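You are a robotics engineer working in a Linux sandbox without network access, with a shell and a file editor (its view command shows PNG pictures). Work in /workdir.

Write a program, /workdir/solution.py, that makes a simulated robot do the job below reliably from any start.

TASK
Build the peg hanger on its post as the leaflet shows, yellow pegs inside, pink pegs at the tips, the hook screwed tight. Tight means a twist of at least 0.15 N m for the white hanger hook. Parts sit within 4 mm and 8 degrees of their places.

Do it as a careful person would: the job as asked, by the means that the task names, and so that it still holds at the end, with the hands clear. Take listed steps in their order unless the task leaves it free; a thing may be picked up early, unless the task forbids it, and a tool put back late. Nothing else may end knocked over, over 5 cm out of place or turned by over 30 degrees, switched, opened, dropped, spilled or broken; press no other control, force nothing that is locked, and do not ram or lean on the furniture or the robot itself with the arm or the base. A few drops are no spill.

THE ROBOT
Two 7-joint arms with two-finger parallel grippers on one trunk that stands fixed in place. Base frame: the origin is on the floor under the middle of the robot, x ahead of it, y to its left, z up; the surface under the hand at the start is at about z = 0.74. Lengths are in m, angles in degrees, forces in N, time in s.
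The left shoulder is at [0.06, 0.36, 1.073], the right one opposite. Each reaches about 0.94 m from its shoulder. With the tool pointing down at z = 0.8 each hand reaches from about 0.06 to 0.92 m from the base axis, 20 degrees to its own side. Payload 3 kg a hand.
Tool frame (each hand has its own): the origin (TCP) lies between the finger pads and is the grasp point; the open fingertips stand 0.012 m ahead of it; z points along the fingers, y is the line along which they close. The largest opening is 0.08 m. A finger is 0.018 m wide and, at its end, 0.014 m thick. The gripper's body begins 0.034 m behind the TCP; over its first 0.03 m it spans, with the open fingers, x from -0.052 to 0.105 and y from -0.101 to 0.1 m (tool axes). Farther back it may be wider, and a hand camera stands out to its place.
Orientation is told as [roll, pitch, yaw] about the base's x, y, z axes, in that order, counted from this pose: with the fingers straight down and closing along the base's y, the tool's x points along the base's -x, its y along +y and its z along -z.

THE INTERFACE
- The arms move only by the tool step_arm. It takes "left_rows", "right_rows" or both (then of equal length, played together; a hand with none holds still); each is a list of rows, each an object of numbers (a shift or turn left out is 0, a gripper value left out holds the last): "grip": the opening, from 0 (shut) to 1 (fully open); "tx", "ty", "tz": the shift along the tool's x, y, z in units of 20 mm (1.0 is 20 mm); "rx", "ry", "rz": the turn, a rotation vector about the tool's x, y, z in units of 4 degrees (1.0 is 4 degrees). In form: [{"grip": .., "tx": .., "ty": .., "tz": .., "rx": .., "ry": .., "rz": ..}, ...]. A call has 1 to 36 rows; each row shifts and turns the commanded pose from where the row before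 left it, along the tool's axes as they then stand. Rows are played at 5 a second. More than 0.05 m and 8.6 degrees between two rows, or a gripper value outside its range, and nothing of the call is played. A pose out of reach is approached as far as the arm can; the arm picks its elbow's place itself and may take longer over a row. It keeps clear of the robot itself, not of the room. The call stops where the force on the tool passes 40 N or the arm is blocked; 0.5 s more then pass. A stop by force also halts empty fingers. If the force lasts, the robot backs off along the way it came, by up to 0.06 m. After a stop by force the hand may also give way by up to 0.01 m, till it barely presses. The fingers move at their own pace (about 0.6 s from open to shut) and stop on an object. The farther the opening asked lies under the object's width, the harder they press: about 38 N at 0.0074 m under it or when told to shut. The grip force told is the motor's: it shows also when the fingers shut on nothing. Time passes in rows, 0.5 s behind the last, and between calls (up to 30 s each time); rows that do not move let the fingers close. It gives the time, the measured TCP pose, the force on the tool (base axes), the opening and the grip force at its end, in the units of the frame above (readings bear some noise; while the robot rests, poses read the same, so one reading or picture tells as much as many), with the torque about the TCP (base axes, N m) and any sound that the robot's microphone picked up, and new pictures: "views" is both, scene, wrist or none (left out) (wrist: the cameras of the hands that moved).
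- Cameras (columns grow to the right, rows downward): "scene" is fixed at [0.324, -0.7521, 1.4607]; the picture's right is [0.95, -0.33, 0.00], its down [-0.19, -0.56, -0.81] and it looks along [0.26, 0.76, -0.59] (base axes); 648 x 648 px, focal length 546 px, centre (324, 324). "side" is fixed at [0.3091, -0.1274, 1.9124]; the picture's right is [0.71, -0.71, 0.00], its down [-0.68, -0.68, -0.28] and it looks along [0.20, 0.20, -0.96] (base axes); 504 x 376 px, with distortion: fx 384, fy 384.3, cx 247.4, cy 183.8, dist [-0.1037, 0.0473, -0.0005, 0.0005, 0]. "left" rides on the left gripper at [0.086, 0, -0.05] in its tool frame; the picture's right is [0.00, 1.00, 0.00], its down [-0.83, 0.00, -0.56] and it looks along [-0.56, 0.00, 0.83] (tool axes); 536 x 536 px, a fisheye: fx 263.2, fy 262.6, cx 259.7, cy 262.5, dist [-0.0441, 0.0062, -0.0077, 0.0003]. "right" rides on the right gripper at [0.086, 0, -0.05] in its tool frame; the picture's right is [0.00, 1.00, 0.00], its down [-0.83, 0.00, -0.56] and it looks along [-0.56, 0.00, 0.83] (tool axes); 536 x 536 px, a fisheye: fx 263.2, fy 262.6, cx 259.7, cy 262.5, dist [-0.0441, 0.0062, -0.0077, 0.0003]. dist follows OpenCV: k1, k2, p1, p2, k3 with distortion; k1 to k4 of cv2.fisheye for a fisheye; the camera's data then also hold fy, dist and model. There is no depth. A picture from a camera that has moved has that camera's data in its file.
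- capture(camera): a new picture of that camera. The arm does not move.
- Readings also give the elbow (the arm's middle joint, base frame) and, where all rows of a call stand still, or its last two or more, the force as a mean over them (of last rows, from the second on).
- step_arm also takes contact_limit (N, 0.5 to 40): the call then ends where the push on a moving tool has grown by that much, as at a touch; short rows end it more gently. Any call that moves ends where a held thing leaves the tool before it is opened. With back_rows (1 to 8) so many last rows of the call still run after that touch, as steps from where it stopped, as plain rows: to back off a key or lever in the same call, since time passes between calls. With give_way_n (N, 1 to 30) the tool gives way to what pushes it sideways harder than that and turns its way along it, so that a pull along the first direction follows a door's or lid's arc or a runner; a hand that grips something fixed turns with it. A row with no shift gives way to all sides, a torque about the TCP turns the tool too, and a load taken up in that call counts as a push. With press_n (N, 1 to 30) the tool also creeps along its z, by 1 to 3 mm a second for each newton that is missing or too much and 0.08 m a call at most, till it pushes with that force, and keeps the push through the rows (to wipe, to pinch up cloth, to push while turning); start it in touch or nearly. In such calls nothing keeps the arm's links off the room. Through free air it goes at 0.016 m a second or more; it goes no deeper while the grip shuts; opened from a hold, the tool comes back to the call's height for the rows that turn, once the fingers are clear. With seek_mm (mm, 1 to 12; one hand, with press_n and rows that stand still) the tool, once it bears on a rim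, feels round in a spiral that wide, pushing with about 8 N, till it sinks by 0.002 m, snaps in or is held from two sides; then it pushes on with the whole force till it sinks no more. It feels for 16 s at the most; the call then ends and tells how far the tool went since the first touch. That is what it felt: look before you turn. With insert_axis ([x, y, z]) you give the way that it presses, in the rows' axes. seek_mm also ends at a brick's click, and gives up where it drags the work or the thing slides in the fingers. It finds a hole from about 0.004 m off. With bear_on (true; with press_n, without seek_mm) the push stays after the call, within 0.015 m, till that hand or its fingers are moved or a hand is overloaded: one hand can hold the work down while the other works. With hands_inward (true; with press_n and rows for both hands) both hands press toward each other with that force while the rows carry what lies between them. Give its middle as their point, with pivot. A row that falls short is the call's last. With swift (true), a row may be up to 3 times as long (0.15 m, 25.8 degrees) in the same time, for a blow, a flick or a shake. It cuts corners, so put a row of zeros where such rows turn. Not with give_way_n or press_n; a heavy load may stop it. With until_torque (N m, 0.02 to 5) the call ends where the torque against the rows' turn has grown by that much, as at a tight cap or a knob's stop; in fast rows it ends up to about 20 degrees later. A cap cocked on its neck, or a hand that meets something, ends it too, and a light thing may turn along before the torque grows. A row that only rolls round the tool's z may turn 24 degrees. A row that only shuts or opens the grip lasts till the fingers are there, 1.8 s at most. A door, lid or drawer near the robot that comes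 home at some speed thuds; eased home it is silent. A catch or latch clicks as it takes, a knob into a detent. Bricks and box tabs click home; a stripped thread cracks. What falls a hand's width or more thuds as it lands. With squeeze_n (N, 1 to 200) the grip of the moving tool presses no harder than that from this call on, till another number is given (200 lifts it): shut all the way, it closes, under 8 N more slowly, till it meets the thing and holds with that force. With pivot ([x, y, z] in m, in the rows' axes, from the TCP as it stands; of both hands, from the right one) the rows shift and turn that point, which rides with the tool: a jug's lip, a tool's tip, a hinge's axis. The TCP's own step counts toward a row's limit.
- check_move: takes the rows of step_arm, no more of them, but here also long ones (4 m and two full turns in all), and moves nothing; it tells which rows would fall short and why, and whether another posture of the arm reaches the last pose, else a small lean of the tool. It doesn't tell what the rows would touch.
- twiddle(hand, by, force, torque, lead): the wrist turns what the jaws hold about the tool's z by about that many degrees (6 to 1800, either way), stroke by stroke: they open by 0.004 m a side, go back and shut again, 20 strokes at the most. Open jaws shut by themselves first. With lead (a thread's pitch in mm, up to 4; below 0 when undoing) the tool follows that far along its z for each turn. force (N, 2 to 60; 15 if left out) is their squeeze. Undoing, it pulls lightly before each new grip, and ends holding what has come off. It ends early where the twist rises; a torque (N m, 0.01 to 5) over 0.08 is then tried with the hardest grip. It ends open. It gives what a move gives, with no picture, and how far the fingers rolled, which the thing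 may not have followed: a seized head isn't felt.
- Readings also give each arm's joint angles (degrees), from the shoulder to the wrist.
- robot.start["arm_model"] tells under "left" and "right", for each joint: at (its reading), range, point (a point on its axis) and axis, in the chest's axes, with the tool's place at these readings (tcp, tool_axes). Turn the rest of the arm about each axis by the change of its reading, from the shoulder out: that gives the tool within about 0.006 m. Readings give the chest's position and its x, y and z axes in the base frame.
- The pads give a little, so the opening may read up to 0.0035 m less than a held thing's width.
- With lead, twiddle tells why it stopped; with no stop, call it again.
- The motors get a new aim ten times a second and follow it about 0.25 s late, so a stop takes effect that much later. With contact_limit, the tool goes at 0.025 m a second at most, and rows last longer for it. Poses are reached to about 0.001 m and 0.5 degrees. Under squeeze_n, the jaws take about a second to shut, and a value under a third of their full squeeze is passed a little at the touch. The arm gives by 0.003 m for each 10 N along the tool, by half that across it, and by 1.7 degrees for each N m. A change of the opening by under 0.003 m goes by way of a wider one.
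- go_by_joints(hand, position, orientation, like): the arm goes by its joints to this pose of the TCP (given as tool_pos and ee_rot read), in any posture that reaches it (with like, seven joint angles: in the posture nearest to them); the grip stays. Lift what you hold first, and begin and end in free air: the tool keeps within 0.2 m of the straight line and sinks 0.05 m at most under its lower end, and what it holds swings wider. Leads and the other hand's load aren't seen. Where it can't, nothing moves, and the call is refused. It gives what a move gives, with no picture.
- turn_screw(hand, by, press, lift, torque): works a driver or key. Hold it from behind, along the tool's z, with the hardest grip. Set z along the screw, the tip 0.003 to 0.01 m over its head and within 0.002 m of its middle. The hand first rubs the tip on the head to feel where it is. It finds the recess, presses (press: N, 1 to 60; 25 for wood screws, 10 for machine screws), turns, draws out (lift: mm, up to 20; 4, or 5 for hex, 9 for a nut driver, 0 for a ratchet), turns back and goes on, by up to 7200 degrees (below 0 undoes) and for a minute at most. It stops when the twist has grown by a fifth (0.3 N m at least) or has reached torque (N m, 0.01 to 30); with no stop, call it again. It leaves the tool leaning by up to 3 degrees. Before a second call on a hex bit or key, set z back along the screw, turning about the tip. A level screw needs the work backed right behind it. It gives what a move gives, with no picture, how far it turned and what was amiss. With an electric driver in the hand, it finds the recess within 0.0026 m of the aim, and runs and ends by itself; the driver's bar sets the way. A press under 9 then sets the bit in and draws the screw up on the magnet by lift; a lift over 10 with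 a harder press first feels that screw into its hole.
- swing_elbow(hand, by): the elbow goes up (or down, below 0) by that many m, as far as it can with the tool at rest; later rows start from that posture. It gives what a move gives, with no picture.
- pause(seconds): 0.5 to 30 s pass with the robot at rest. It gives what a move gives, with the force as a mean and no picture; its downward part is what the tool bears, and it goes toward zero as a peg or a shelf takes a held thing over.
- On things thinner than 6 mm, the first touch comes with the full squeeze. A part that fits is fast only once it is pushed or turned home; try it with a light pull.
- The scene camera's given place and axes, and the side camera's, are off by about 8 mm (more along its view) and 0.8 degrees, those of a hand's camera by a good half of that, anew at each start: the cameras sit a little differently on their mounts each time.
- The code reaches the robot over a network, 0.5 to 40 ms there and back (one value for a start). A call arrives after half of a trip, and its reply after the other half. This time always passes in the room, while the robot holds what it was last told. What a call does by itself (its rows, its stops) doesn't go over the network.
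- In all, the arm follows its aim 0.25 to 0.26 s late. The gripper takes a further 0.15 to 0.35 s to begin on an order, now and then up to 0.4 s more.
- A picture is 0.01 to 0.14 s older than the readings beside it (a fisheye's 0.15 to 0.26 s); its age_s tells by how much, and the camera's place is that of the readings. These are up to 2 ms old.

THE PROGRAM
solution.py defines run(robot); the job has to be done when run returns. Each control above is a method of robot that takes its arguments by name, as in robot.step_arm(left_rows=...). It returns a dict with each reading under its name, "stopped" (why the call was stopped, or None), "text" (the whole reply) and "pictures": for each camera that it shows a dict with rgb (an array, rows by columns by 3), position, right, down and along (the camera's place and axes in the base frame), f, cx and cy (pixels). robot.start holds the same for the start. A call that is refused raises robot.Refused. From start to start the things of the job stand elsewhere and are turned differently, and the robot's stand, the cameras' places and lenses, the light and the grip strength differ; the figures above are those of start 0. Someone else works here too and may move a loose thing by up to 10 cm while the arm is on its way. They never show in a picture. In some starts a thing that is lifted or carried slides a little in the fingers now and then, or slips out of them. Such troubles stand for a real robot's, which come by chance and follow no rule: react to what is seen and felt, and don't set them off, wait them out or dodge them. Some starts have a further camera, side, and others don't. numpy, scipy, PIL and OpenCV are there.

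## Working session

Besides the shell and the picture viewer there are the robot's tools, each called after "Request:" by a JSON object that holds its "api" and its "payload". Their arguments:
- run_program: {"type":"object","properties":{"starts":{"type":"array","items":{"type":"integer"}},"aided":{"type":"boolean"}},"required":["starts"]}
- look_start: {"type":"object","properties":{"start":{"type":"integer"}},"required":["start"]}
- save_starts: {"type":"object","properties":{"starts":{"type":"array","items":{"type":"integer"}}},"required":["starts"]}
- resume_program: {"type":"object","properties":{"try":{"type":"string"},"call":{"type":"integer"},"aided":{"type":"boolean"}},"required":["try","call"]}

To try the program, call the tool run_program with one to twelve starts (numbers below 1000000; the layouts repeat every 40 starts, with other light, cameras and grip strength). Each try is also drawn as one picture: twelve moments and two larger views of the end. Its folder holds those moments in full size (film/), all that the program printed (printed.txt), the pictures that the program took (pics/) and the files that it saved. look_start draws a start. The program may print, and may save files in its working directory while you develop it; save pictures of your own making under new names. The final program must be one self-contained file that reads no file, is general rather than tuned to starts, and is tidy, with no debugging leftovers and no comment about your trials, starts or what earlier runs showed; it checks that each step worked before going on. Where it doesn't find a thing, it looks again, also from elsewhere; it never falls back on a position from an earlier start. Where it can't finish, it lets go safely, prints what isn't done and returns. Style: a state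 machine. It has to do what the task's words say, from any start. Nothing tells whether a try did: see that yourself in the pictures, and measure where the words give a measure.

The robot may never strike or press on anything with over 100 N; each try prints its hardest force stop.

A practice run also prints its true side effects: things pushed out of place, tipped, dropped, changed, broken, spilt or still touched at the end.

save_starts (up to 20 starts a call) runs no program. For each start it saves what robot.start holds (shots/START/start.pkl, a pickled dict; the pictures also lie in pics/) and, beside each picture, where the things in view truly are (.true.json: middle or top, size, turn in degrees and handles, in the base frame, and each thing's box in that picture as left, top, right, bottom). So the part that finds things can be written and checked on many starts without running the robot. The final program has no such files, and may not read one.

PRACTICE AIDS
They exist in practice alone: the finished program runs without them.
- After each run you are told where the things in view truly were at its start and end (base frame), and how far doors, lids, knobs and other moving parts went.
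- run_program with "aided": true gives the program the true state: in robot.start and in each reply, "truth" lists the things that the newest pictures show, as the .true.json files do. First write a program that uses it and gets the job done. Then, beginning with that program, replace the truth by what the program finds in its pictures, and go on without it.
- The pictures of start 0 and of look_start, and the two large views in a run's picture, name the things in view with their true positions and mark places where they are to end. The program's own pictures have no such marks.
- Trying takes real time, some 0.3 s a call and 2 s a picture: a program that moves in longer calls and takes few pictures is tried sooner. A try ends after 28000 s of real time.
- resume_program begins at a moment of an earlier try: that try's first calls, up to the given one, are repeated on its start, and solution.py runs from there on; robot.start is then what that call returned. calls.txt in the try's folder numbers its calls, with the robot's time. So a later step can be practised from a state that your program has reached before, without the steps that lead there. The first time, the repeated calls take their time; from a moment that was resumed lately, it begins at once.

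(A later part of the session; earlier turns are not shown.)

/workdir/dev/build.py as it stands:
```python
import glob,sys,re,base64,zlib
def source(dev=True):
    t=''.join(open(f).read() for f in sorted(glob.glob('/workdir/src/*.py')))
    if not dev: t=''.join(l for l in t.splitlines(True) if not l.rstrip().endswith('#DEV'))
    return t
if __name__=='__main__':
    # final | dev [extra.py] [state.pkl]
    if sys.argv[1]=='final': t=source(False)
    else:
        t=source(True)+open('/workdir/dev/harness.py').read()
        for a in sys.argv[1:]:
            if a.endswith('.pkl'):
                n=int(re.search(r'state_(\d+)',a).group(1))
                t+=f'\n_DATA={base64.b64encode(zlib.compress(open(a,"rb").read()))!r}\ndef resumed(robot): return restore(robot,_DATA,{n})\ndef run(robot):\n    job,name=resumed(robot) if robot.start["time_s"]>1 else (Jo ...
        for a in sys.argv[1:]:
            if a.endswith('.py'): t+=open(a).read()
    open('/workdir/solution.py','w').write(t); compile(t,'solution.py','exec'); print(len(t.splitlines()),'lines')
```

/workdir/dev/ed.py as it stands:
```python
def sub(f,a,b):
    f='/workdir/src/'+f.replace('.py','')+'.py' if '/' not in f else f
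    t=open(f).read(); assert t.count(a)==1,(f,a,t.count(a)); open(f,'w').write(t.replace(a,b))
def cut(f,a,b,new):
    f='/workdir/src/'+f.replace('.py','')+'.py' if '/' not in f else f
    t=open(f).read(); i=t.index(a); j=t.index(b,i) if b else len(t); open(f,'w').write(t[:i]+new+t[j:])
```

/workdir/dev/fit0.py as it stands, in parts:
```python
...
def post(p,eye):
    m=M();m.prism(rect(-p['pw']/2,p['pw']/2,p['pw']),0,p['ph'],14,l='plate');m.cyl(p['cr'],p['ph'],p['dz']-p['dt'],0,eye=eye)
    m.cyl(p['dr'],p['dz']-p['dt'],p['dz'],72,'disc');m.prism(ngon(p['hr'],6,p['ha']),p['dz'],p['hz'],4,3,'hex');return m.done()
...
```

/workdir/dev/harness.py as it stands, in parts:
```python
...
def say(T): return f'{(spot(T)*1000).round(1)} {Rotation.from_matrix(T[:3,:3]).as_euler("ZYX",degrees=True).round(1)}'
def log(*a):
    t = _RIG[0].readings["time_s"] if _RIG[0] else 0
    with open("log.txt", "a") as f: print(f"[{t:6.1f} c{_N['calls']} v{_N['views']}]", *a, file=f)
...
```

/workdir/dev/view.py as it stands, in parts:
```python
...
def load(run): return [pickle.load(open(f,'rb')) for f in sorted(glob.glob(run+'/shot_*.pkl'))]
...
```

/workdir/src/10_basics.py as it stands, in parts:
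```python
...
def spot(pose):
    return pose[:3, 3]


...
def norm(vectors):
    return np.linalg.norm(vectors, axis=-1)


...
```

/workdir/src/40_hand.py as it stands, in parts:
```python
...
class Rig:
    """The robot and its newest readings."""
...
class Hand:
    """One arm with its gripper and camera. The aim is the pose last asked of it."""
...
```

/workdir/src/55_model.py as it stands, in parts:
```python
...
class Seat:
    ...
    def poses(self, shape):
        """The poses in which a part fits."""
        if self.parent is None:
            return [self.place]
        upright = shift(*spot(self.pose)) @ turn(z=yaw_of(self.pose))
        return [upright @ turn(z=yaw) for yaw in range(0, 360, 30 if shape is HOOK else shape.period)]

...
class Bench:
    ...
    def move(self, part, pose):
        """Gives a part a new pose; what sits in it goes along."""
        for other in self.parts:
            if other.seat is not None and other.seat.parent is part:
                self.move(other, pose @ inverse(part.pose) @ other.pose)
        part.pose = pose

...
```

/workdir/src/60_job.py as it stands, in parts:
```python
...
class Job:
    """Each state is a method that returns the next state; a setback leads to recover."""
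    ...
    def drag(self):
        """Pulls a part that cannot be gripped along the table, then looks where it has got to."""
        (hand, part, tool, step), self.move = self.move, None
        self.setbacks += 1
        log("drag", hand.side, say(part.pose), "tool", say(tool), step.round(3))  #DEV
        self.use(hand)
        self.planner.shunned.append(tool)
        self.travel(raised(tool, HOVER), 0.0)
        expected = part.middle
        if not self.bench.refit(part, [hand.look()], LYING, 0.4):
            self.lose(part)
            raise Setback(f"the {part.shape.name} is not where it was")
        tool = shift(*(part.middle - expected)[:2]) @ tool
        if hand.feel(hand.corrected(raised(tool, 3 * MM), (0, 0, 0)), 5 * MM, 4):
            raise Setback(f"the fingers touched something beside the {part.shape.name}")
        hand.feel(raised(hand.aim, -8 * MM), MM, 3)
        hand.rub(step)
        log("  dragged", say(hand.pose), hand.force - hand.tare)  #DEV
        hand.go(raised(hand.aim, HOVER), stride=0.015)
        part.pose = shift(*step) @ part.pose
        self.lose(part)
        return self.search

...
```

```bash
cd /workdir; grep -E "\] drag|dragged|found|\] move|SETBACK|grip|inserted|SOUND" runs/028_start49/log.txt | cut -c1-200 | head -40
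```

```text
[ 115.4 c67 v3]   found hub [680.   12.2 787.7] [103.   21.5 166.9] 0.47
[ 115.4 c67 v3] drag left [680.   12.2 787.7] [103.   21.5 166.9] tool [686.7   4.5 812.4] [-154.1   -1.2 -180. ] [-0.081 -0.058]
[ 150.5 c70 v4]   refit hub [679.7  11.9 787.9] [105.   21.5 166.9] moved [0.4 2. ] match 0.73
[ 164.5 c76 v4]   dragged [605.1 -53.6 778.6] [-154.1   -0.7 -179.7] [1.45 1.21 3.19]
[ 179.0 c86 v7]   found hub [671.   -5.5 787.7] [ 41.9 -21.5 166.9] 0.55
[ 179.0 c86 v7] drag left [671.   -5.5 787.7] [ 41.9 -21.5 166.9] tool [678.1  -6.1 812.4] [ 18.5   1.  180. ] [-0.094 -0.033]
[ 211.7 c89 v8]   refit hub [671.4  -5.6 787.7] [ 46.1 -21.5 166.9] moved [0.5 4.2] match 0.55
[ 222.6 c92 v8]   dragged [587.5 -37.3 778.7] [ 19.6   1.3 178.9] [5.72 3.78 6.58]
[ 238.7 c102 v11]   found hub [664.   -6.  787.7] [155.3  21.5 166.9] 0.53
[ 238.7 c102 v11] drag left [664.   -6.  787.7] [155.3  21.5 166.9] tool [673.3  -5.1 812.4] [-154.1   -1.2 -180. ] [-0.094 -0.035]
[ 274.2 c105 v12]   refit hub [664.1  -5.5 787.9] [158.9  21.5 166.9] moved [0.5 3.7] match 0.72
[ 285.0 c108 v12]   dragged [578.7 -41.2 777.6] [-153.7   -1.3 -179.7] [0.87 0.34 1.85]
[ 299.4 c118 v15]   found hub [640.8  -3.9 787.7] [ 96.8  -0.  155. ] 0.53
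[ 299.4 c118 v15] drag left [640.8  -3.9 787.7] [ 96.8  -0.  155. ] tool [650.6  -2.9 812.4] [-154.1   -1.2 -180. ] [-0.087 -0.049]
[ 334.9 c121 v16]   refit hub [640.4  -3.7 787.8] [100.  -0. 155.] moved [0.5 3.2] match 0.72
[ 345.6 c124 v16]   dragged [562.9 -50.5 779.3] [-154.    -0.9  179.8] [-0.07  0.53  0.51]
[ 360.1 c134 v19]   found hub [616.3  -5.3 787.7] [ 41.1 -21.5 166.9] 0.61
[ 360.1 c134 v19] drag left [616.3  -5.3 787.7] [ 41.1 -21.5 166.9] tool [626.5  -4.2 815.7] [-154.1   -1.2 -180. ] [-0.095 -0.032]
[ 395.7 c137 v20]   refit hub [615.9  -4.8 787.7] [ 42.4 -21.5 166.9] moved [0.7 1.3] match 0.72
[ 406.4 c140 v20]   dragged [530.9 -35.8 789.6] [-154.1   -1.3 -179.9] [0.26 1.01 0.08]
[ 420.9 c150 v23]   found hub [565.3  -1.7 787.7] [ 89.2  -0.  155. ] 0.54
[ 420.9 c150 v23] drag left [565.3  -1.7 787.7] [ 89.2  -0.  155. ] tool [575.3  -2.1 812.4] [-154.1   -1.2 -180. ] [-0.1    0.001]
[ 456.4 c153 v24]   refit hub [564.9  -1.5 787.9] [ 91.8  -0.  155. ] moved [0.5 2.6] match 0.75
[ 467.2 c156 v24]   dragged [474.4  -1.3 789.3] [-153.9   -1.1 -180. ] [-0.02 -0.38  1.53]
[ 481.8 c166 v27]   found hub [513.3  25.1 787.7] [ 24.7 -21.5 166.9] 0.52
[ 481.8 c166 v27] drag left [513.3  25.1 787.7] [ 24.7 -21.5 166.9] tool [523.6  23.1 815.7] [-154.1   -1.2 -180. ] [-0.091 -0.042]
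[ 517.3 c169 v28]   refit hub [513.2  25.4 788.1] [ 29.1 -21.5 166.9] moved [0.5 4.4] match 0.82
[ 528.1 c172 v28]   dragged [431.6 -17.6 774.3] [-154.3   -1.2 -180. ] [ 0.   -0.65 -0.68]
[ 542.8 c182 v31]   found hub [507.9   1.4 787.7] [ 82.  -21.5 166.9] 0.62
[ 542.8 c182 v31] drag left [507.9   1.4 787.7] [ 82.  -21.5 166.9] tool [514.2   9.1 815.7] [-154.1   -1.2 -180. ] [-0.034  0.02 ]
[ 578.5 c185 v32]   refit hub [507.9   1.3 788. ] [ 84.8 -21.5 166.9] moved [0.3 2.8] match 0.83
[ 586.3 c188 v32]   dragged [479.8  28.6 797.7] [-153.7   -1.3  179.7] [-0.12  0.19 -0.12]
[ 600.8 c198 v35]   found hub [497.5  17.6 787.7] [ 27.9 -21.5 166.9] 0.54
[ 600.8 c198 v35] drag left [497.5  17.6 787.7] [ 27.9 -21.5 166.9] tool [504.2  15.1 812.4] [ 18.5   1.  180. ] [-0.045 -0.054]
[ 633.6 c201 v36]   refit hub [498.1  17.6 787.9] [ 30.6 -21.5 166.9] moved [0.6 2.7] match 0.52
[ 645.2 c206 v36]   dragged [460.8 -39.3 783.1] [ 18.8   1.3 179.9] [0.7  0.52 0.8 ]
[ 661.2 c216 v39]   found hub [5.008e+02 5.000e-01 7.877e+02] [ 78.3 -21.5 166.9] 0.57
[ 661.2 c216 v39] move left hub [5.008e+02 5.000e-01 7.877e+02] [ 78.3 -21.5 166.9] -> [424.4 109.7 777.6] [ 60.6 -45.2  35.5] cost 20.6 grasp [44.  0. 32.] [180.  76.   0.]
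[ 681.8 c219 v40]   refit hub [501.    1.4 787.7] [ 84.5 -21.5 166.9] moved [0.9 6.2] match 0.46
[ 681.8 c219 v40]   refit hub [501.1   1.1 787.8] [ 75.4 -21.6 170.8] moved [0.7 3.9] match 0.72
```

View /workdir/runs/028_start49/film.png

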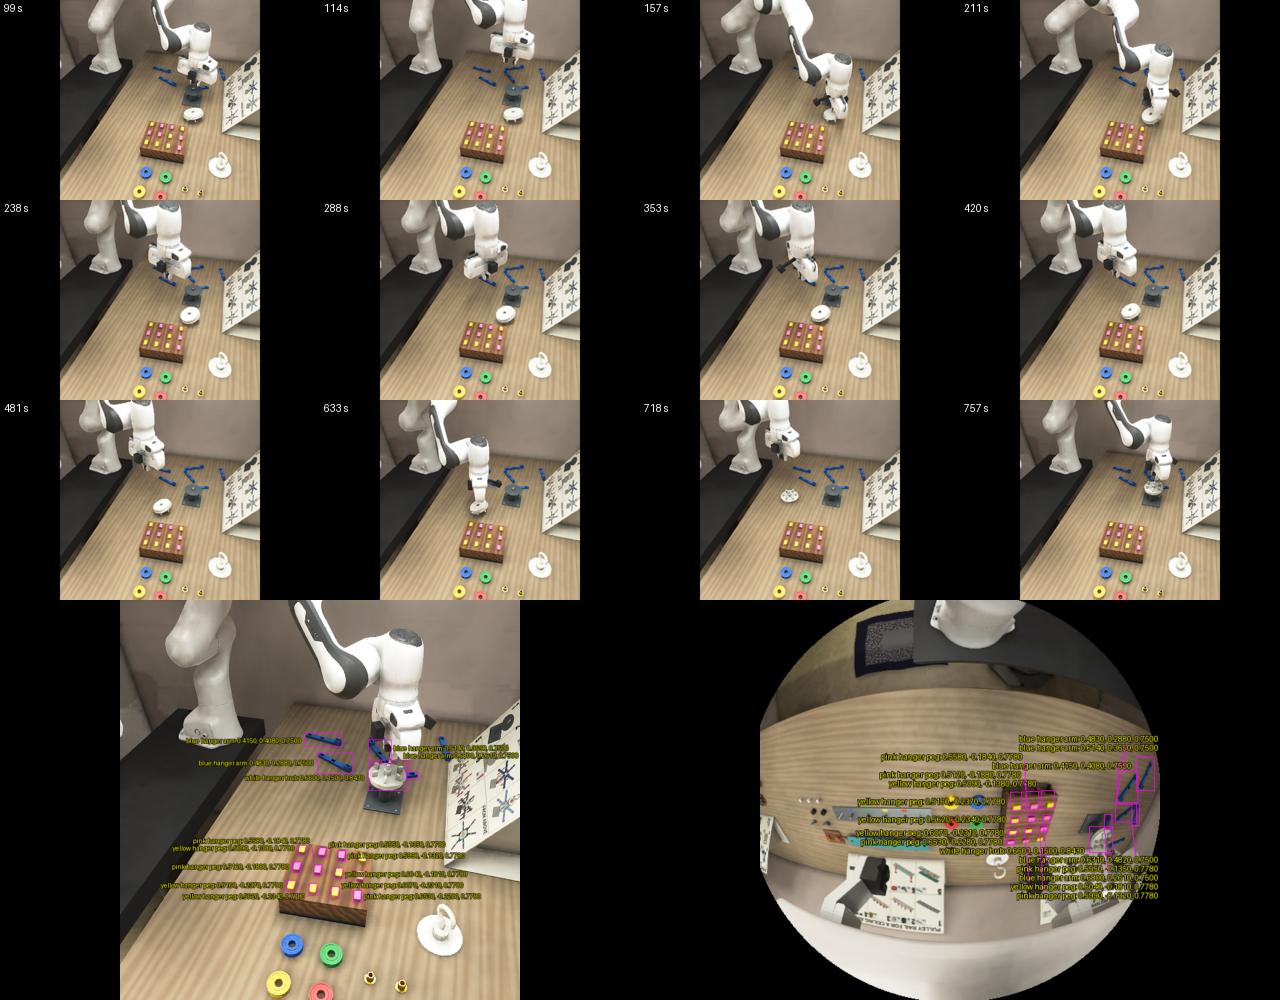

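```bash
cd /workdir; cat > /tmp/e2.py <<'E'
from ed import *
sub('60_job','''        (hand, part, tool, step), self.move = self.move, None
        self.setbacks += 1
''','''        (hand, part, tool, step), self.move = self.move, None
        self.setbacks += 0.5
''')
E
PYTHONPATH=/workdir/dev python /tmp/e2.py
cat > dev/x_drop2.py <<'E'

# practice drops at an even chance along the carry: open the fingers on the way, as a slip would
_RNG = [None]; _PLAN = {}; _ARM = [None]
_carry = Job.carry
def carry(self):
    if _RNG[0] is None:
        _RNG[0] = r = np.random.default_rng(int(1e4 * abs(self.rig.robot.start["left_tool_pos"][0]) + 1e7 * abs(self.rig.robot.start["right_tool_pos"][1])))
        _PLAN.update(DROPS(r)); log("PLAN", _PLAN)
    name = self.hand.load.shape.name
    if name in _PLAN and _PLAN[name] and self.move.seat.parent is not None and self.move.seat not in self.bench.holes and not self.move.errand:
        _PLAN[name][0] -= 1
        if _PLAN[name][0] < 0:
            _PLAN[name].pop(0); _ARM[0] = (spot(self.bench.post.pose), _RNG[0].uniform(0, 1))
    try: return _carry(self)
    finally: _ARM[0] = None
Job.carry = carry
_call3 = Rig.call
_play = Hand.play
def play(self, poses, opening=None, **options):
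    if _ARM[0] and self.load is not None:
        c, share = _ARM[0]
        k = int(share * min(len(poses), 36)); _ARM[0] = None; w = self.width
        log("DROP", self.load.shape.name, say(poses[k] @ self.hold), "row", k, "of", len(poses), "r", round(1e3 * norm((spot(poses[k]) - c)[:2])))
        def call(rig, control, **a):
            rows = a[self.side + "_rows"]; rows[k]["grip"] = float(min(1, (w + 0.006) / 0.08))
            Rig.call = _call3
            _call3(rig, control, **{self.side + "_rows": rows[:k + 5]})
            return _call3(rig, control, **{self.side + "_rows": [{"grip": 0.0}]})
        Rig.call = call
    return _play(self, poses, opening, **options)
Hand.play = play
def DROPS(r):
    return {"hub": [0] * (r.random() < 0.5), "arm": [int(r.integers(0, 3)), int(r.integers(1, 4))], "hook": [0] * (r.random() < 0.6), "yellow peg": [int(r.integers(0, 3)), int(r.integers(1, 3))], "pink peg": [int(r.integers(0, 3)), int(r.integers(1, 3))]}
E
python dev/build.py dev dev/x_drop2.py
```

```text
2432 lines
```

Request:
{"api": "run_program", "payload": {"starts": [80,81,86,89,92,95,96,97]}}

```text
start 80: the program ran to its end; ended at 438 s after 256 calls; force stops 0; side effects: none; picture: runs/029_start80/film.png
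truly, at the start (base frame, m): white hanger hub middle [0.777, -0.142, 0.765], turned 111.0 degrees; blue hanger arm middle [0.546, 0.272, 0.75], turned -157.0 degrees; yellow hanger peg middle [0.513, -0.053, 0.778], turned -86.0 degrees; pink hanger peg middle [0.516, -0.103, 0.778], turned -86.0 degrees; blue hanger arm middle [0.422, 0.22, 0.75], turned 61.0 degrees; yellow hanger peg middle [0.565, -0.15, 0.778], turned -86.0 degrees; pink hanger peg middle [0.559, -0.05, 0.778], turned -86.0 degrees; blue hanger arm middle [0.488, 0.482, 0.75], turned -90.0 degrees; yellow hanger peg middle [0.519, -0.153, 0.778], turned -86.0 degrees; pink hanger peg middle [0.562, -0.1, 0.778], turned -86.0 degrees; blue hanger arm middle [0.694, 0.275, 0.75], turned 154.0 degrees; yellow hanger peg middle [0.608, -0.097, 0.778], turned -86.0 degrees; pink hanger peg middle [0.605, -0.047, 0.778], turned -86.0 degrees; blue hanger arm middle [0.602, 0.428, 0.75], turned -107.0 degrees; yellow hanger peg middle [0.611, -0.147, 0.778], turned -86.0 degrees; pink hanger peg middle [0.657, -0.144, 0.778], turned -86.0 degrees
truly, at the end (base frame, m): white hanger hub middle [0.66, 0.15, 0.843], turned 150.0 degrees; blue hanger arm middle [0.66, 0.241, 0.844], turned 90.0 degrees; yellow hanger peg middle [0.513, -0.053, 0.778], turned -86.0 degrees; pink hanger peg middle [0.516, -0.103, 0.778], turned -86.0 degrees; blue hanger arm middle [0.58, 0.195, 0.844], turned 150.0 degrees; yellow hanger peg middle [0.565, -0.15, 0.778], turned -86.0 degrees; pink hanger peg middle [0.559, -0.05, 0.778], turned -86.0 degrees; blue hanger arm middle [0.618, 0.233, 0.75], turned -122.0 degrees; yellow hanger peg middle [0.519, -0.153, 0.778], turned -86.0 degrees; pink hanger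 peg middle [0.562, -0.1, 0.778], turned -86.0 degrees; blue hanger arm middle [0.739, 0.196, 0.844], turned 30.0 degrees; yellow hanger peg middle [0.608, -0.097, 0.778], turned -86.0 degrees; pink hanger peg middle [0.605, -0.047, 0.778], turned -86.0 degrees; blue hanger arm middle [0.66, 0.058, 0.844], turned -90.0 degrees; yellow hanger peg middle [0.611, -0.147, 0.778], turned -86.0 degrees; pink hanger peg middle [0.657, -0.144, 0.778], turned -86.0 degrees
Setback: the arm slipped out.
Setback: the arm slipped out.
Setback: no free way for the left hand.
Setback: no free way for the left hand.
Setback: no free way for the left hand.
Setback: no free way for the left hand.
Setback: no free way for the left hand.
There is no way to bring a arm.
Not done: 1 x arm not placed, 1 x hook not placed, 6 x yellow peg not placed, 6 x pink peg not placed, hook not screwed tight

start 81: the program ran to its end; ended at 1627 s after 943 calls; force stops 0; side effects: none; picture: runs/029_start81/film.png
truly, at the start (base frame, m): white hanger hub middle [0.573, 0.123, 0.765], turned -154.0 degrees; blue hanger arm middle [0.851, 0.207, 0.75], turned -88.0 degrees; yellow hanger peg middle [0.505, -0.024, 0.778], turned -104.0 degrees; pink hanger peg middle [0.492, -0.072, 0.778], turned -104.0 degrees; blue hanger arm middle [0.558, 0.412, 0.75], turned 42.0 degrees; yellow hanger peg middle [0.524, -0.132, 0.778], turned -104.0 degrees; pink hanger peg middle [0.549, -0.035, 0.778], turned -104.0 degrees; blue hanger arm middle [0.69, 0.237, 0.75], turned 3.0 degrees; yellow hanger peg middle [0.48, -0.12, 0.778], turned -104.0 degrees; pink hanger peg middle [0.537, -0.083, 0.778], turned -104.0 degrees; blue hanger arm middle [0.479, 0.277, 0.75],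 turned 118.0 degrees; yellow hanger peg middle [0.581, -0.095, 0.778], turned -104.0 degrees; pink hanger peg middle [0.594, -0.046, 0.778], turned -104.0 degrees; blue hanger arm middle [0.754, 0.405, 0.75], turned -64.0 degrees; yellow hanger peg middle [0.569, -0.143, 0.778], turned -104.0 degrees; pink hanger peg middle [0.613, -0.155, 0.778], turned -104.0 degrees
truly, at the end (base frame, m): white hanger hub middle [0.71, 0.15, 0.843], turned -150.0 degrees; blue hanger arm middle [0.631, 0.195, 0.846], turned 151.0 degrees; yellow hanger peg middle [0.71, 0.054, 0.822], turned -91.0 degrees; pink hanger peg middle [0.493, -0.073, 0.778], turned -105.0 degrees; blue hanger arm middle [0.79, 0.105, 0.846], turned -30.0 degrees; yellow hanger peg middle [0.71, 0.246, 0.822], turned -89.0 degrees; pink hanger peg middle [0.55, -0.036, 0.778], turned -105.0 degrees; blue hanger arm middle [0.789, 0.197, 0.846], turned 31.0 degrees; yellow hanger peg middle [0.627, 0.101, 0.822], turned 31.0 degrees; pink hanger peg middle [0.537, -0.084, 0.778], turned -105.0 degrees; blue hanger arm middle [0.71, 0.242, 0.846], turned 90.0 degrees; yellow hanger peg middle [0.816, 0.21, 0.86], turned -147.0 degrees; pink hanger peg middle [0.594, -0.048, 0.778], turned -104.0 degrees; blue hanger arm middle [0.631, 0.104, 0.846], turned -149.0 degrees; yellow hanger peg middle [0.792, 0.199, 0.822], turned -149.0 degrees; pink hanger peg middle [0.613, -0.156, 0.778], turned -104.0 degrees
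Setback: the arm slipped out.
Setback: the arm is not where it was.
Setback: the arm slipped out.
Setback: the hook slipped out.
Setback: the yellow peg slipped out.
Setback: the yellow peg is not where it was.
Setback: the fingers touched something beside the yellow peg.
Setback: the yellow peg is not where it was.
Setback: the yellow peg slipped out.
solution.py:1900: UserWarning: Gimbal lock detected. Setting third angle to zero since it is not possible to uniquely determine all angles.
  state = state()
Setback: no yellow peg is in sight.
Setback: no yellow peg is in sight.
Not done: 1 x yellow peg not placed, 6 x pink peg not placed

start 86: the program ran to its end; ended at 1623 s after 839 calls; force stops 0; side effects: none; picture: runs/029_start86/film.png
truly, at the start (base frame, m): white hanger hub middle [0.756, 0.066, 0.765], turned 112.0 degrees; blue hanger arm middle [0.564, 0.305, 0.75], turned -169.0 degrees; yellow hanger peg middle [0.412, -0.152, 0.778], turned -75.0 degrees; pink hanger peg middle [0.425, -0.201, 0.778], turned -75.0 degrees; blue hanger arm middle [0.726, 0.47, 0.75], turned 37.0 degrees; yellow hanger peg middle [0.482, -0.237, 0.778], turned -75.0 degrees; pink hanger peg middle [0.456, -0.141, 0.778], turned -75.0 degrees; blue hanger arm middle [0.442, 0.072, 0.75], turned -104.0 degrees; yellow hanger peg middle [0.437, -0.249, 0.778], turned -75.0 degrees; pink hanger peg middle [0.469, -0.189, 0.778], turned -75.0 degrees; blue hanger arm middle [0.633, -0.052, 0.75], turned 178.0 degrees; yellow hanger peg middle [0.514, -0.177, 0.778], turned -75.0 degrees; pink hanger peg middle [0.501, -0.129, 0.778], turned -75.0 degrees; blue hanger arm middle [0.49, 0.412, 0.75], turned 146.0 degrees; yellow hanger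 peg middle [0.526, -0.226, 0.778], turned -75.0 degrees; pink hanger peg middle [0.571, -0.214, 0.778], turned -75.0 degrees
truly, at the end (base frame, m): white hanger hub middle [0.66, 0.05, 0.843], turned 150.0 degrees; blue hanger arm middle [0.659, 0.141, 0.846], turned 91.0 degrees; yellow hanger peg middle [0.661, -0.046, 0.822], turned 91.0 degrees; pink hanger peg middle [0.425, -0.201, 0.778], turned -75.0 degrees; blue hanger arm middle [0.661, -0.041, 0.846], turned -89.0 degrees; yellow hanger peg middle [0.482, -0.238, 0.778], turned -75.0 degrees; pink hanger peg middle [0.456, -0.141, 0.778], turned -75.0 degrees; blue hanger arm middle [0.581, 0.004, 0.846], turned -149.0 degrees; yellow hanger peg middle [0.437, -0.251, 0.778], turned -77.0 degrees; pink hanger peg middle [0.469, -0.189, 0.778], turned -76.0 degrees; blue hanger arm middle [0.58, 0.095, 0.846], turned 151.0 degrees; yellow hanger peg middle [0.557, 0.103, 0.746], turned 152.0 degrees; pink hanger peg middle [0.501, -0.129, 0.778], turned -75.0 degrees; blue hanger arm middle [0.739, 0.004, 0.846], turned -30.0 degrees; yellow hanger peg middle [0.743, 0.002, 0.822], turned -30.0 degrees; pink hanger peg middle [0.571, -0.214, 0.778], turned -75.0 degrees
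Setback: the arm slipped out.
Setback: the arm slipped out.
Setback: the arm slipped out.
Setback: the hook slipped out.
Setback: the yellow peg slipped out.
Setback: the yellow peg slipped out.
Setback: no free way for the right hand.
Setback: the yellow peg is not in its seat.
Setback: no free way for the right hand.
Setback: no free way for the right hand.
Setback: no free way for the right hand.
Setback: no free way for the right hand.
Setback: no free way for the left hand.
Setback: no free way for the right hand.
Setback: no free way for the left hand.
There is no way to bring a yellow peg.
Not done: 4 x yellow peg not placed, 6 x pink peg not placed

start 89: the program ran to its end; ended at 1850 s after 677 calls; force stops 0; side effects: none; picture: runs/029_start89/film.png
truly, at the start (base frame, m): white hanger hub middle [0.686, -0.011, 0.765], turned -152.0 degrees; blue hanger arm middle [0.415, 0.408, 0.75], turned 168.0 degrees; yellow hanger peg middle [0.513, -0.135, 0.778], turned -87.0 degrees; pink hanger peg middle [0.516, -0.185, 0.778], turned -87.0 degrees; blue hanger arm middle [0.631, 0.482, 0.75], turned -153.0 degrees; yellow hanger peg middle [0.564, -0.233, 0.778], turned -87.0 degrees; pink hanger peg middle [0.559, -0.133, 0.778], turned -87.0 degrees; blue hanger arm middle [0.68, 0.261, 0.75], turned 24.0 degrees; yellow hanger peg middle [0.518, -0.235, 0.778], turned -87.0 degrees; pink hanger peg middle [0.562, -0.183, 0.778], turned -87.0 degrees; blue hanger arm middle [0.614, 0.369, 0.75], turned -54.0 degrees; yellow hanger peg middle [0.607, -0.18, 0.778], turned -87.0 degrees; pink hanger peg middle [0.605, -0.13, 0.778], turned -87.0 degrees; blue hanger arm middle [0.483, 0.288, 0.75], turned 152.0 degrees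; yellow hanger peg middle [0.61, -0.23, 0.778], turned -87.0 degrees; pink hanger peg middle [0.656, -0.228, 0.778], turned -87.0 degrees
truly, at the end (base frame, m): white hanger hub middle [0.66, 0.15, 0.843], turned -152.0 degrees; blue hanger arm middle [0.738, 0.102, 0.845], turned -31.0 degrees; yellow hanger peg middle [0.513, -0.135, 0.778], turned -87.0 degrees; pink hanger peg middle [0.516, -0.185, 0.778], turned -87.0 degrees; blue hanger arm middle [0.663, 0.242, 0.845], turned 89.0 degrees; yellow hanger peg middle [0.564, -0.233, 0.778], turned -87.0 degrees; pink hanger peg middle [0.559, -0.133, 0.778], turned -87.0 degrees; blue hanger arm middle [0.741, 0.193, 0.844], turned 28.0 degrees; yellow hanger peg middle [0.518, -0.235, 0.778], turned -87.0 degrees; pink hanger peg middle [0.562, -0.183, 0.778], turned -87.0 degrees; blue hanger arm middle [0.657, 0.058, 0.844], turned -92.0 degrees; yellow hanger peg middle [0.607, -0.18, 0.778], turned -87.0 degrees; pink hanger peg middle [0.605, -0.13, 0.778], turned -87.0 degrees; blue hanger arm middle [0.579, 0.107, 0.844], turned -152.0 degrees; yellow hanger peg middle [0.61, -0.23, 0.778], turned -87.0 degrees; pink hanger peg middle [0.656, -0.228, 0.778], turned -87.0 degrees
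Setback: the arm slipped out.
Setback: the arm slipped out.
Setback: the hook slipped out.
There is no way to bring a hook.
Not done: 1 x hook not placed, 6 x yellow peg not placed, 6 x pink peg not placed, hook not screwed tight

start 92: the program ran to its end; ended at 1098 s after 588 calls; force stops 0; side effects: none; picture: runs/029_start92/film.png
truly, at the start (base frame, m): white hanger hub middle [0.896, -0.086, 0.765], turned 172.0 degrees; blue hanger arm middle [0.647, 0.511, 0.75], turned 13.0 degrees; yellow hanger peg middle [0.468, -0.044, 0.778], turned -121.0 degrees; pink hanger peg middle [0.442, -0.087, 0.778], turned -121.0 degrees; blue hanger arm middle [0.441, 0.104, 0.75], turned -12.0 degrees; yellow hanger peg middle [0.456, -0.154, 0.778], turned -121.0 degrees; pink hanger peg middle [0.507, -0.068, 0.778], turned -121.0 degrees; blue hanger arm middle [0.536, 0.494, 0.75], turned -72.0 degrees; yellow hanger peg middle [0.417, -0.13, 0.778], turned -121.0 degrees; pink hanger peg middle [0.482, -0.111, 0.778], turned -121.0 degrees; blue hanger arm middle [0.717, 0.293, 0.75], turned 94.0 degrees; yellow hanger peg middle [0.522, -0.134, 0.778], turned -121.0 degrees; pink hanger peg middle [0.547, -0.091, 0.778], turned -121.0 degrees; blue hanger arm middle [0.561, 0.326, 0.75], turned -17.0 degrees; yellow hanger peg middle [0.496, -0.177, 0.778], turned -121.0 degrees; pink hanger peg middle [0.536, -0.201, 0.778], turned -121.0 degrees
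truly, at the end (base frame, m): white hanger hub middle [0.751, -0.001, 0.765], turned -128.0 degrees; blue hanger arm middle [0.719, 0.085, 0.768], turned 110.0 degrees; yellow hanger peg middle [0.845, -0.018, 0.775], turned 169.0 degrees; pink hanger peg middle [0.443, -0.088, 0.778], turned -121.0 degrees; blue hanger arm middle [0.841, -0.017, 0.768], turned -11.0 degrees; yellow hanger peg middle [0.456, -0.155, 0.778], turned -121.0 degrees; pink hanger peg middle [0.508, -0.069, 0.778], turned -121.0 degrees; blue hanger arm middle [0.66, 0.011, 0.768], turned 173.0 degrees; yellow hanger peg middle [0.417, -0.131, 0.778], turned -121.0 degrees; pink hanger peg middle [0.482, -0.112, 0.778], turned -121.0 degrees; blue hanger arm middle [0.693, -0.073, 0.768], turned -129.0 degrees; yellow hanger peg middle [0.521, -0.135, 0.778], turned -121.0 degrees; pink hanger peg middle [0.547, -0.092, 0.778], turned -121.0 degrees; blue hanger arm middle [0.805, 0.072, 0.768], turned 55.0 degrees; yellow hanger peg middle [0.496, -0.178, 0.778], turned -121.0 degrees; pink hanger peg middle [0.535, -0.202, 0.778], turned -121.0 degrees
Setback: the arm slipped out.
Setback: the arm slipped out.
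Setback: the hook slipped out.
Setback: the yellow peg slipped out.
Setback: no free way for the right hand.
Setback: no free way for the right hand.
Setback: no free way for the right hand.
Setback: no free way for the right hand.
Setback: the yellow peg is not where it was.
Setback: the yellow peg is not where it was.
Setback: the fingers touched something beside the yellow peg.
Not done: 5 x yellow peg not placed, 6 x pink peg not placed

start 95: the program ran to its end; ended at 2037 s after 1144 calls; force stops 1, the hardest at 40 N; side effects: none; picture: runs/029_start95/film.png
truly, at the start (base frame, m): white hanger hub middle [0.845, -0.202, 0.765], turned -102.0 degrees; blue hanger arm middle [0.492, 0.303, 0.75], turned 146.0 degrees; yellow hanger peg middle [0.548, -0.189, 0.778], turned -93.0 degrees; pink hanger peg middle [0.546, -0.238, 0.778], turned -93.0 degrees; blue hanger arm middle [0.543, 0.141, 0.75], turned 101.0 degrees; yellow hanger peg middle [0.589, -0.291, 0.778], turned -93.0 degrees; pink hanger peg middle [0.594, -0.191, 0.778], turned -93.0 degrees; blue hanger arm middle [0.642, -0.038, 0.75], turned -59.0 degrees; yellow hanger peg middle [0.543, -0.288, 0.778], turned -93.0 degrees; pink hanger peg middle [0.592, -0.241, 0.778], turned -93.0 degrees; blue hanger arm middle [0.811, 0.116, 0.75], turned -80.0 degrees; yellow hanger peg middle [0.638, -0.243, 0.778], turned -93.0 degrees; pink hanger peg middle [0.64, -0.193, 0.778], turned -93.0 degrees; blue hanger arm middle [0.641, 0.359, 0.75], turned 8.0 degrees; yellow hanger peg middle [0.635, -0.293, 0.778], turned -93.0 degrees; pink hanger peg middle [0.681, -0.295, 0.778], turned -93.0 degrees
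truly, at the end (base frame, m): white hanger hub middle [0.71, 0.05, 0.843], turned -90.0 degrees; blue hanger arm middle [0.789, 0.004, 0.846], turned -30.0 degrees; yellow hanger peg middle [0.793, 0.002, 0.822], turned 150.0 degrees; pink hanger peg middle [0.708, 0.194, 0.822], turned -89.0 degrees; blue hanger arm middle [0.631, 0.096, 0.846], turned 150.0 degrees; yellow hanger peg middle [0.627, 0.098, 0.822], turned 149.0 degrees; pink hanger peg middle [0.835, 0.121, 0.822], turned 30.0 degrees; blue hanger arm middle [0.63, 0.006, 0.846], turned -151.0 degrees; yellow hanger peg middle [0.711, -0.045, 0.822], turned 91.0 degrees; pink hanger peg middle [0.584, -0.019, 0.822], turned -152.0 degrees; blue hanger arm middle [0.709, 0.142, 0.846], turned 91.0 degrees; yellow hanger peg middle [0.709, 0.146, 0.822], turned -89.0 degrees; pink hanger peg middle [0.834, -0.023, 0.822], turned -30.0 degrees; blue hanger arm middle [0.711, -0.042, 0.846], turned -89.0 degrees; yellow hanger peg middle [0.626, 0.004, 0.822], turned -150.0 degrees; pink hanger peg middle [0.586, 0.122, 0.822], turned 151.0 degrees
Setback: the arm slipped out.
solution.py:1900: UserWarning: Gimbal lock detected. Setting third angle to zero since it is not possible to uniquely determine all angles.
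  state = state()
Setback: the arm slipped out.
Setback: the arm is not where it was.
Setback: the yellow peg slipped out.
Setback: no free way for the right hand.
Setback: no free way for the right hand.
Setback: no free way for the left hand.
Setback: the yellow peg slipped out.
Setback: the pink peg slipped out.
Setback: the pink peg slipped out.
The hanger is built.

start 96: the program ran to its end; ended at 1193 s after 643 calls; force stops 0; side effects: none; picture: runs/029_start96/film.png
truly, at the start (base frame, m): white hanger hub middle [0.813, -0.068, 0.765], turned -86.0 degrees; blue hanger arm middle [0.388, 0.453, 0.75], turned 36.0 degrees; yellow hanger peg middle [0.548, -0.114, 0.778], turned -106.0 degrees; pink hanger peg middle [0.534, -0.162, 0.778], turned -106.0 degrees; blue hanger arm middle [0.758, 0.156, 0.75], turned -102.0 degrees; yellow hanger peg middle [0.564, -0.223, 0.778], turned -106.0 degrees; pink hanger peg middle [0.592, -0.127, 0.778], turned -106.0 degrees; blue hanger arm middle [0.638, 0.3, 0.75], turned -20.0 degrees; yellow hanger peg middle [0.52, -0.21, 0.778], turned -106.0 degrees; pink hanger peg middle [0.578, -0.175, 0.778], turned -106.0 degrees; blue hanger arm middle [0.639, 0.516, 0.75], turned 136.0 degrees; yellow hanger peg middle [0.623, -0.188, 0.778], turned -106.0 degrees; pink hanger peg middle [0.637, -0.14, 0.778], turned -106.0 degrees; blue hanger arm middle [0.576, 0.021, 0.75], turned -56.0 degrees; yellow hanger peg middle [0.609, -0.236, 0.778], turned -106.0 degrees; pink hanger peg middle [0.653, -0.248, 0.778], turned -106.0 degrees
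truly, at the end (base frame, m): white hanger hub middle [0.66, 0.15, 0.843], turned -90.0 degrees; blue hanger arm middle [0.66, 0.058, 0.846], turned -90.0 degrees; yellow hanger peg middle [0.742, 0.102, 0.822], turned 150.0 degrees; pink hanger peg middle [0.534, -0.162, 0.778], turned -106.0 degrees; blue hanger arm middle [0.58, 0.105, 0.846], turned -150.0 degrees; yellow hanger peg middle [0.564, -0.223, 0.778], turned -106.0 degrees; pink hanger peg middle [0.592, -0.127, 0.778], turned -106.0 degrees; blue hanger arm middle [0.739, 0.196, 0.846], turned 30.0 degrees; yellow hanger peg middle [0.746, 0.082, 0.746], turned -138.0 degrees; pink hanger peg middle [0.578, -0.175, 0.778], turned -106.0 degrees; blue hanger arm middle [0.581, 0.196, 0.846], turned 150.0 degrees; yellow hanger peg middle [0.623, -0.188, 0.778], turned -106.0 degrees; pink hanger peg middle [0.636, -0.14, 0.778], turned -106.0 degrees; blue hanger arm middle [0.66, 0.241, 0.846], turned 90.0 degrees; yellow hanger peg middle [0.609, -0.236, 0.778], turned -106.0 degrees; pink hanger peg middle [0.653, -0.248, 0.778], turned -106.0 degrees
Setback: the arm slipped out.
solution.py:1900: UserWarning: Gimbal lock detected. Setting third angle to zero since it is not possible to uniquely determine all angles.
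  state = state()
Setback: the arm slipped out.
Setback: the hook slipped out.
Setback: the yellow peg slipped out.
There is no way to bring a yellow peg.
Not done: 4 x yellow peg not placed, 6 x pink peg not placed

start 97: the program ran to its end; ended at 2104 s after 823 calls; force stops 0; side effects: none; picture: runs/029_start97/film.png
truly, at the start (base frame, m): white hanger hub middle [0.569, 0.037, 0.765], turned -164.0 degrees; blue hanger arm middle [0.484, 0.508, 0.75], turned 132.0 degrees; yellow hanger peg middle [0.508, -0.101, 0.778], turned -83.0 degrees; pink hanger peg middle [0.513, -0.15, 0.778], turned -83.0 degrees; blue hanger arm middle [0.613, 0.294, 0.75], turned 162.0 degrees; yellow hanger peg middle [0.565, -0.195, 0.778], turned -83.0 degrees; pink hanger peg middle [0.553, -0.095, 0.778], turned -83.0 degrees; blue hanger arm middle [0.654, 0.53, 0.75], turned -75.0 degrees; yellow hanger peg middle [0.519, -0.2, 0.778], turned -83.0 degrees; pink hanger peg middle [0.559, -0.145, 0.778], turned -83.0 degrees; blue hanger arm middle [0.451, 0.164, 0.75], turned -42.0 degrees; yellow hanger peg middle [0.605, -0.14, 0.778], turned -83.0 degrees; pink hanger peg middle [0.599, -0.09, 0.778], turned -83.0 degrees; blue hanger arm middle [0.777, 0.445, 0.75], turned -93.0 degrees; yellow hanger peg middle [0.611, -0.189, 0.778], turned -83.0 degrees; pink hanger peg middle [0.656, -0.184, 0.778], turned -83.0 degrees
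truly, at the end (base frame, m): white hanger hub middle [0.66, 0.15, 0.843], turned -151.0 degrees; blue hanger arm middle [0.659, 0.058, 0.844], turned -91.0 degrees; yellow hanger peg middle [0.508, -0.101, 0.778], turned -83.0 degrees; pink hanger peg middle [0.513, -0.15, 0.778], turned -83.0 degrees; blue hanger arm middle [0.662, 0.242, 0.844], turned 89.0 degrees; yellow hanger peg middle [0.565, -0.195, 0.778], turned -83.0 degrees; pink hanger peg middle [0.553, -0.095, 0.778], turned -83.0 degrees; blue hanger arm middle [0.74, 0.104, 0.845], turned -29.0 degrees; yellow hanger peg middle [0.519, -0.2, 0.778], turned -84.0 degrees; pink hanger peg middle [0.559, -0.145, 0.778], turned -83.0 degrees; blue hanger arm middle [0.582, 0.197, 0.844], turned 149.0 degrees; yellow hanger peg middle [0.605, -0.14, 0.778], turned -83.0 degrees; pink hanger peg middle [0.599, -0.09, 0.778], turned -83.0 degrees; blue hanger arm middle [0.58, 0.105, 0.844], turned -151.0 degrees; yellow hanger peg middle [0.611, -0.189, 0.778], turned -83.0 degrees; pink hanger peg middle [0.656, -0.184, 0.778], turned -83.0 degrees
Setback: the arm slipped out.
Setback: the arm slipped out.
Setback: the arm is not where it was.
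solution.py:1900: UserWarning: Gimbal lock detected. Setting third angle to zero since it is not possible to uniquely determine all angles.
  state = state()
Setback: the hook slipped out.
Setback: the hook is not where it was.
Not done: 1 x hook not placed, 6 x yellow peg not placed, 6 x pink peg not placed, hook not screwed tight
```

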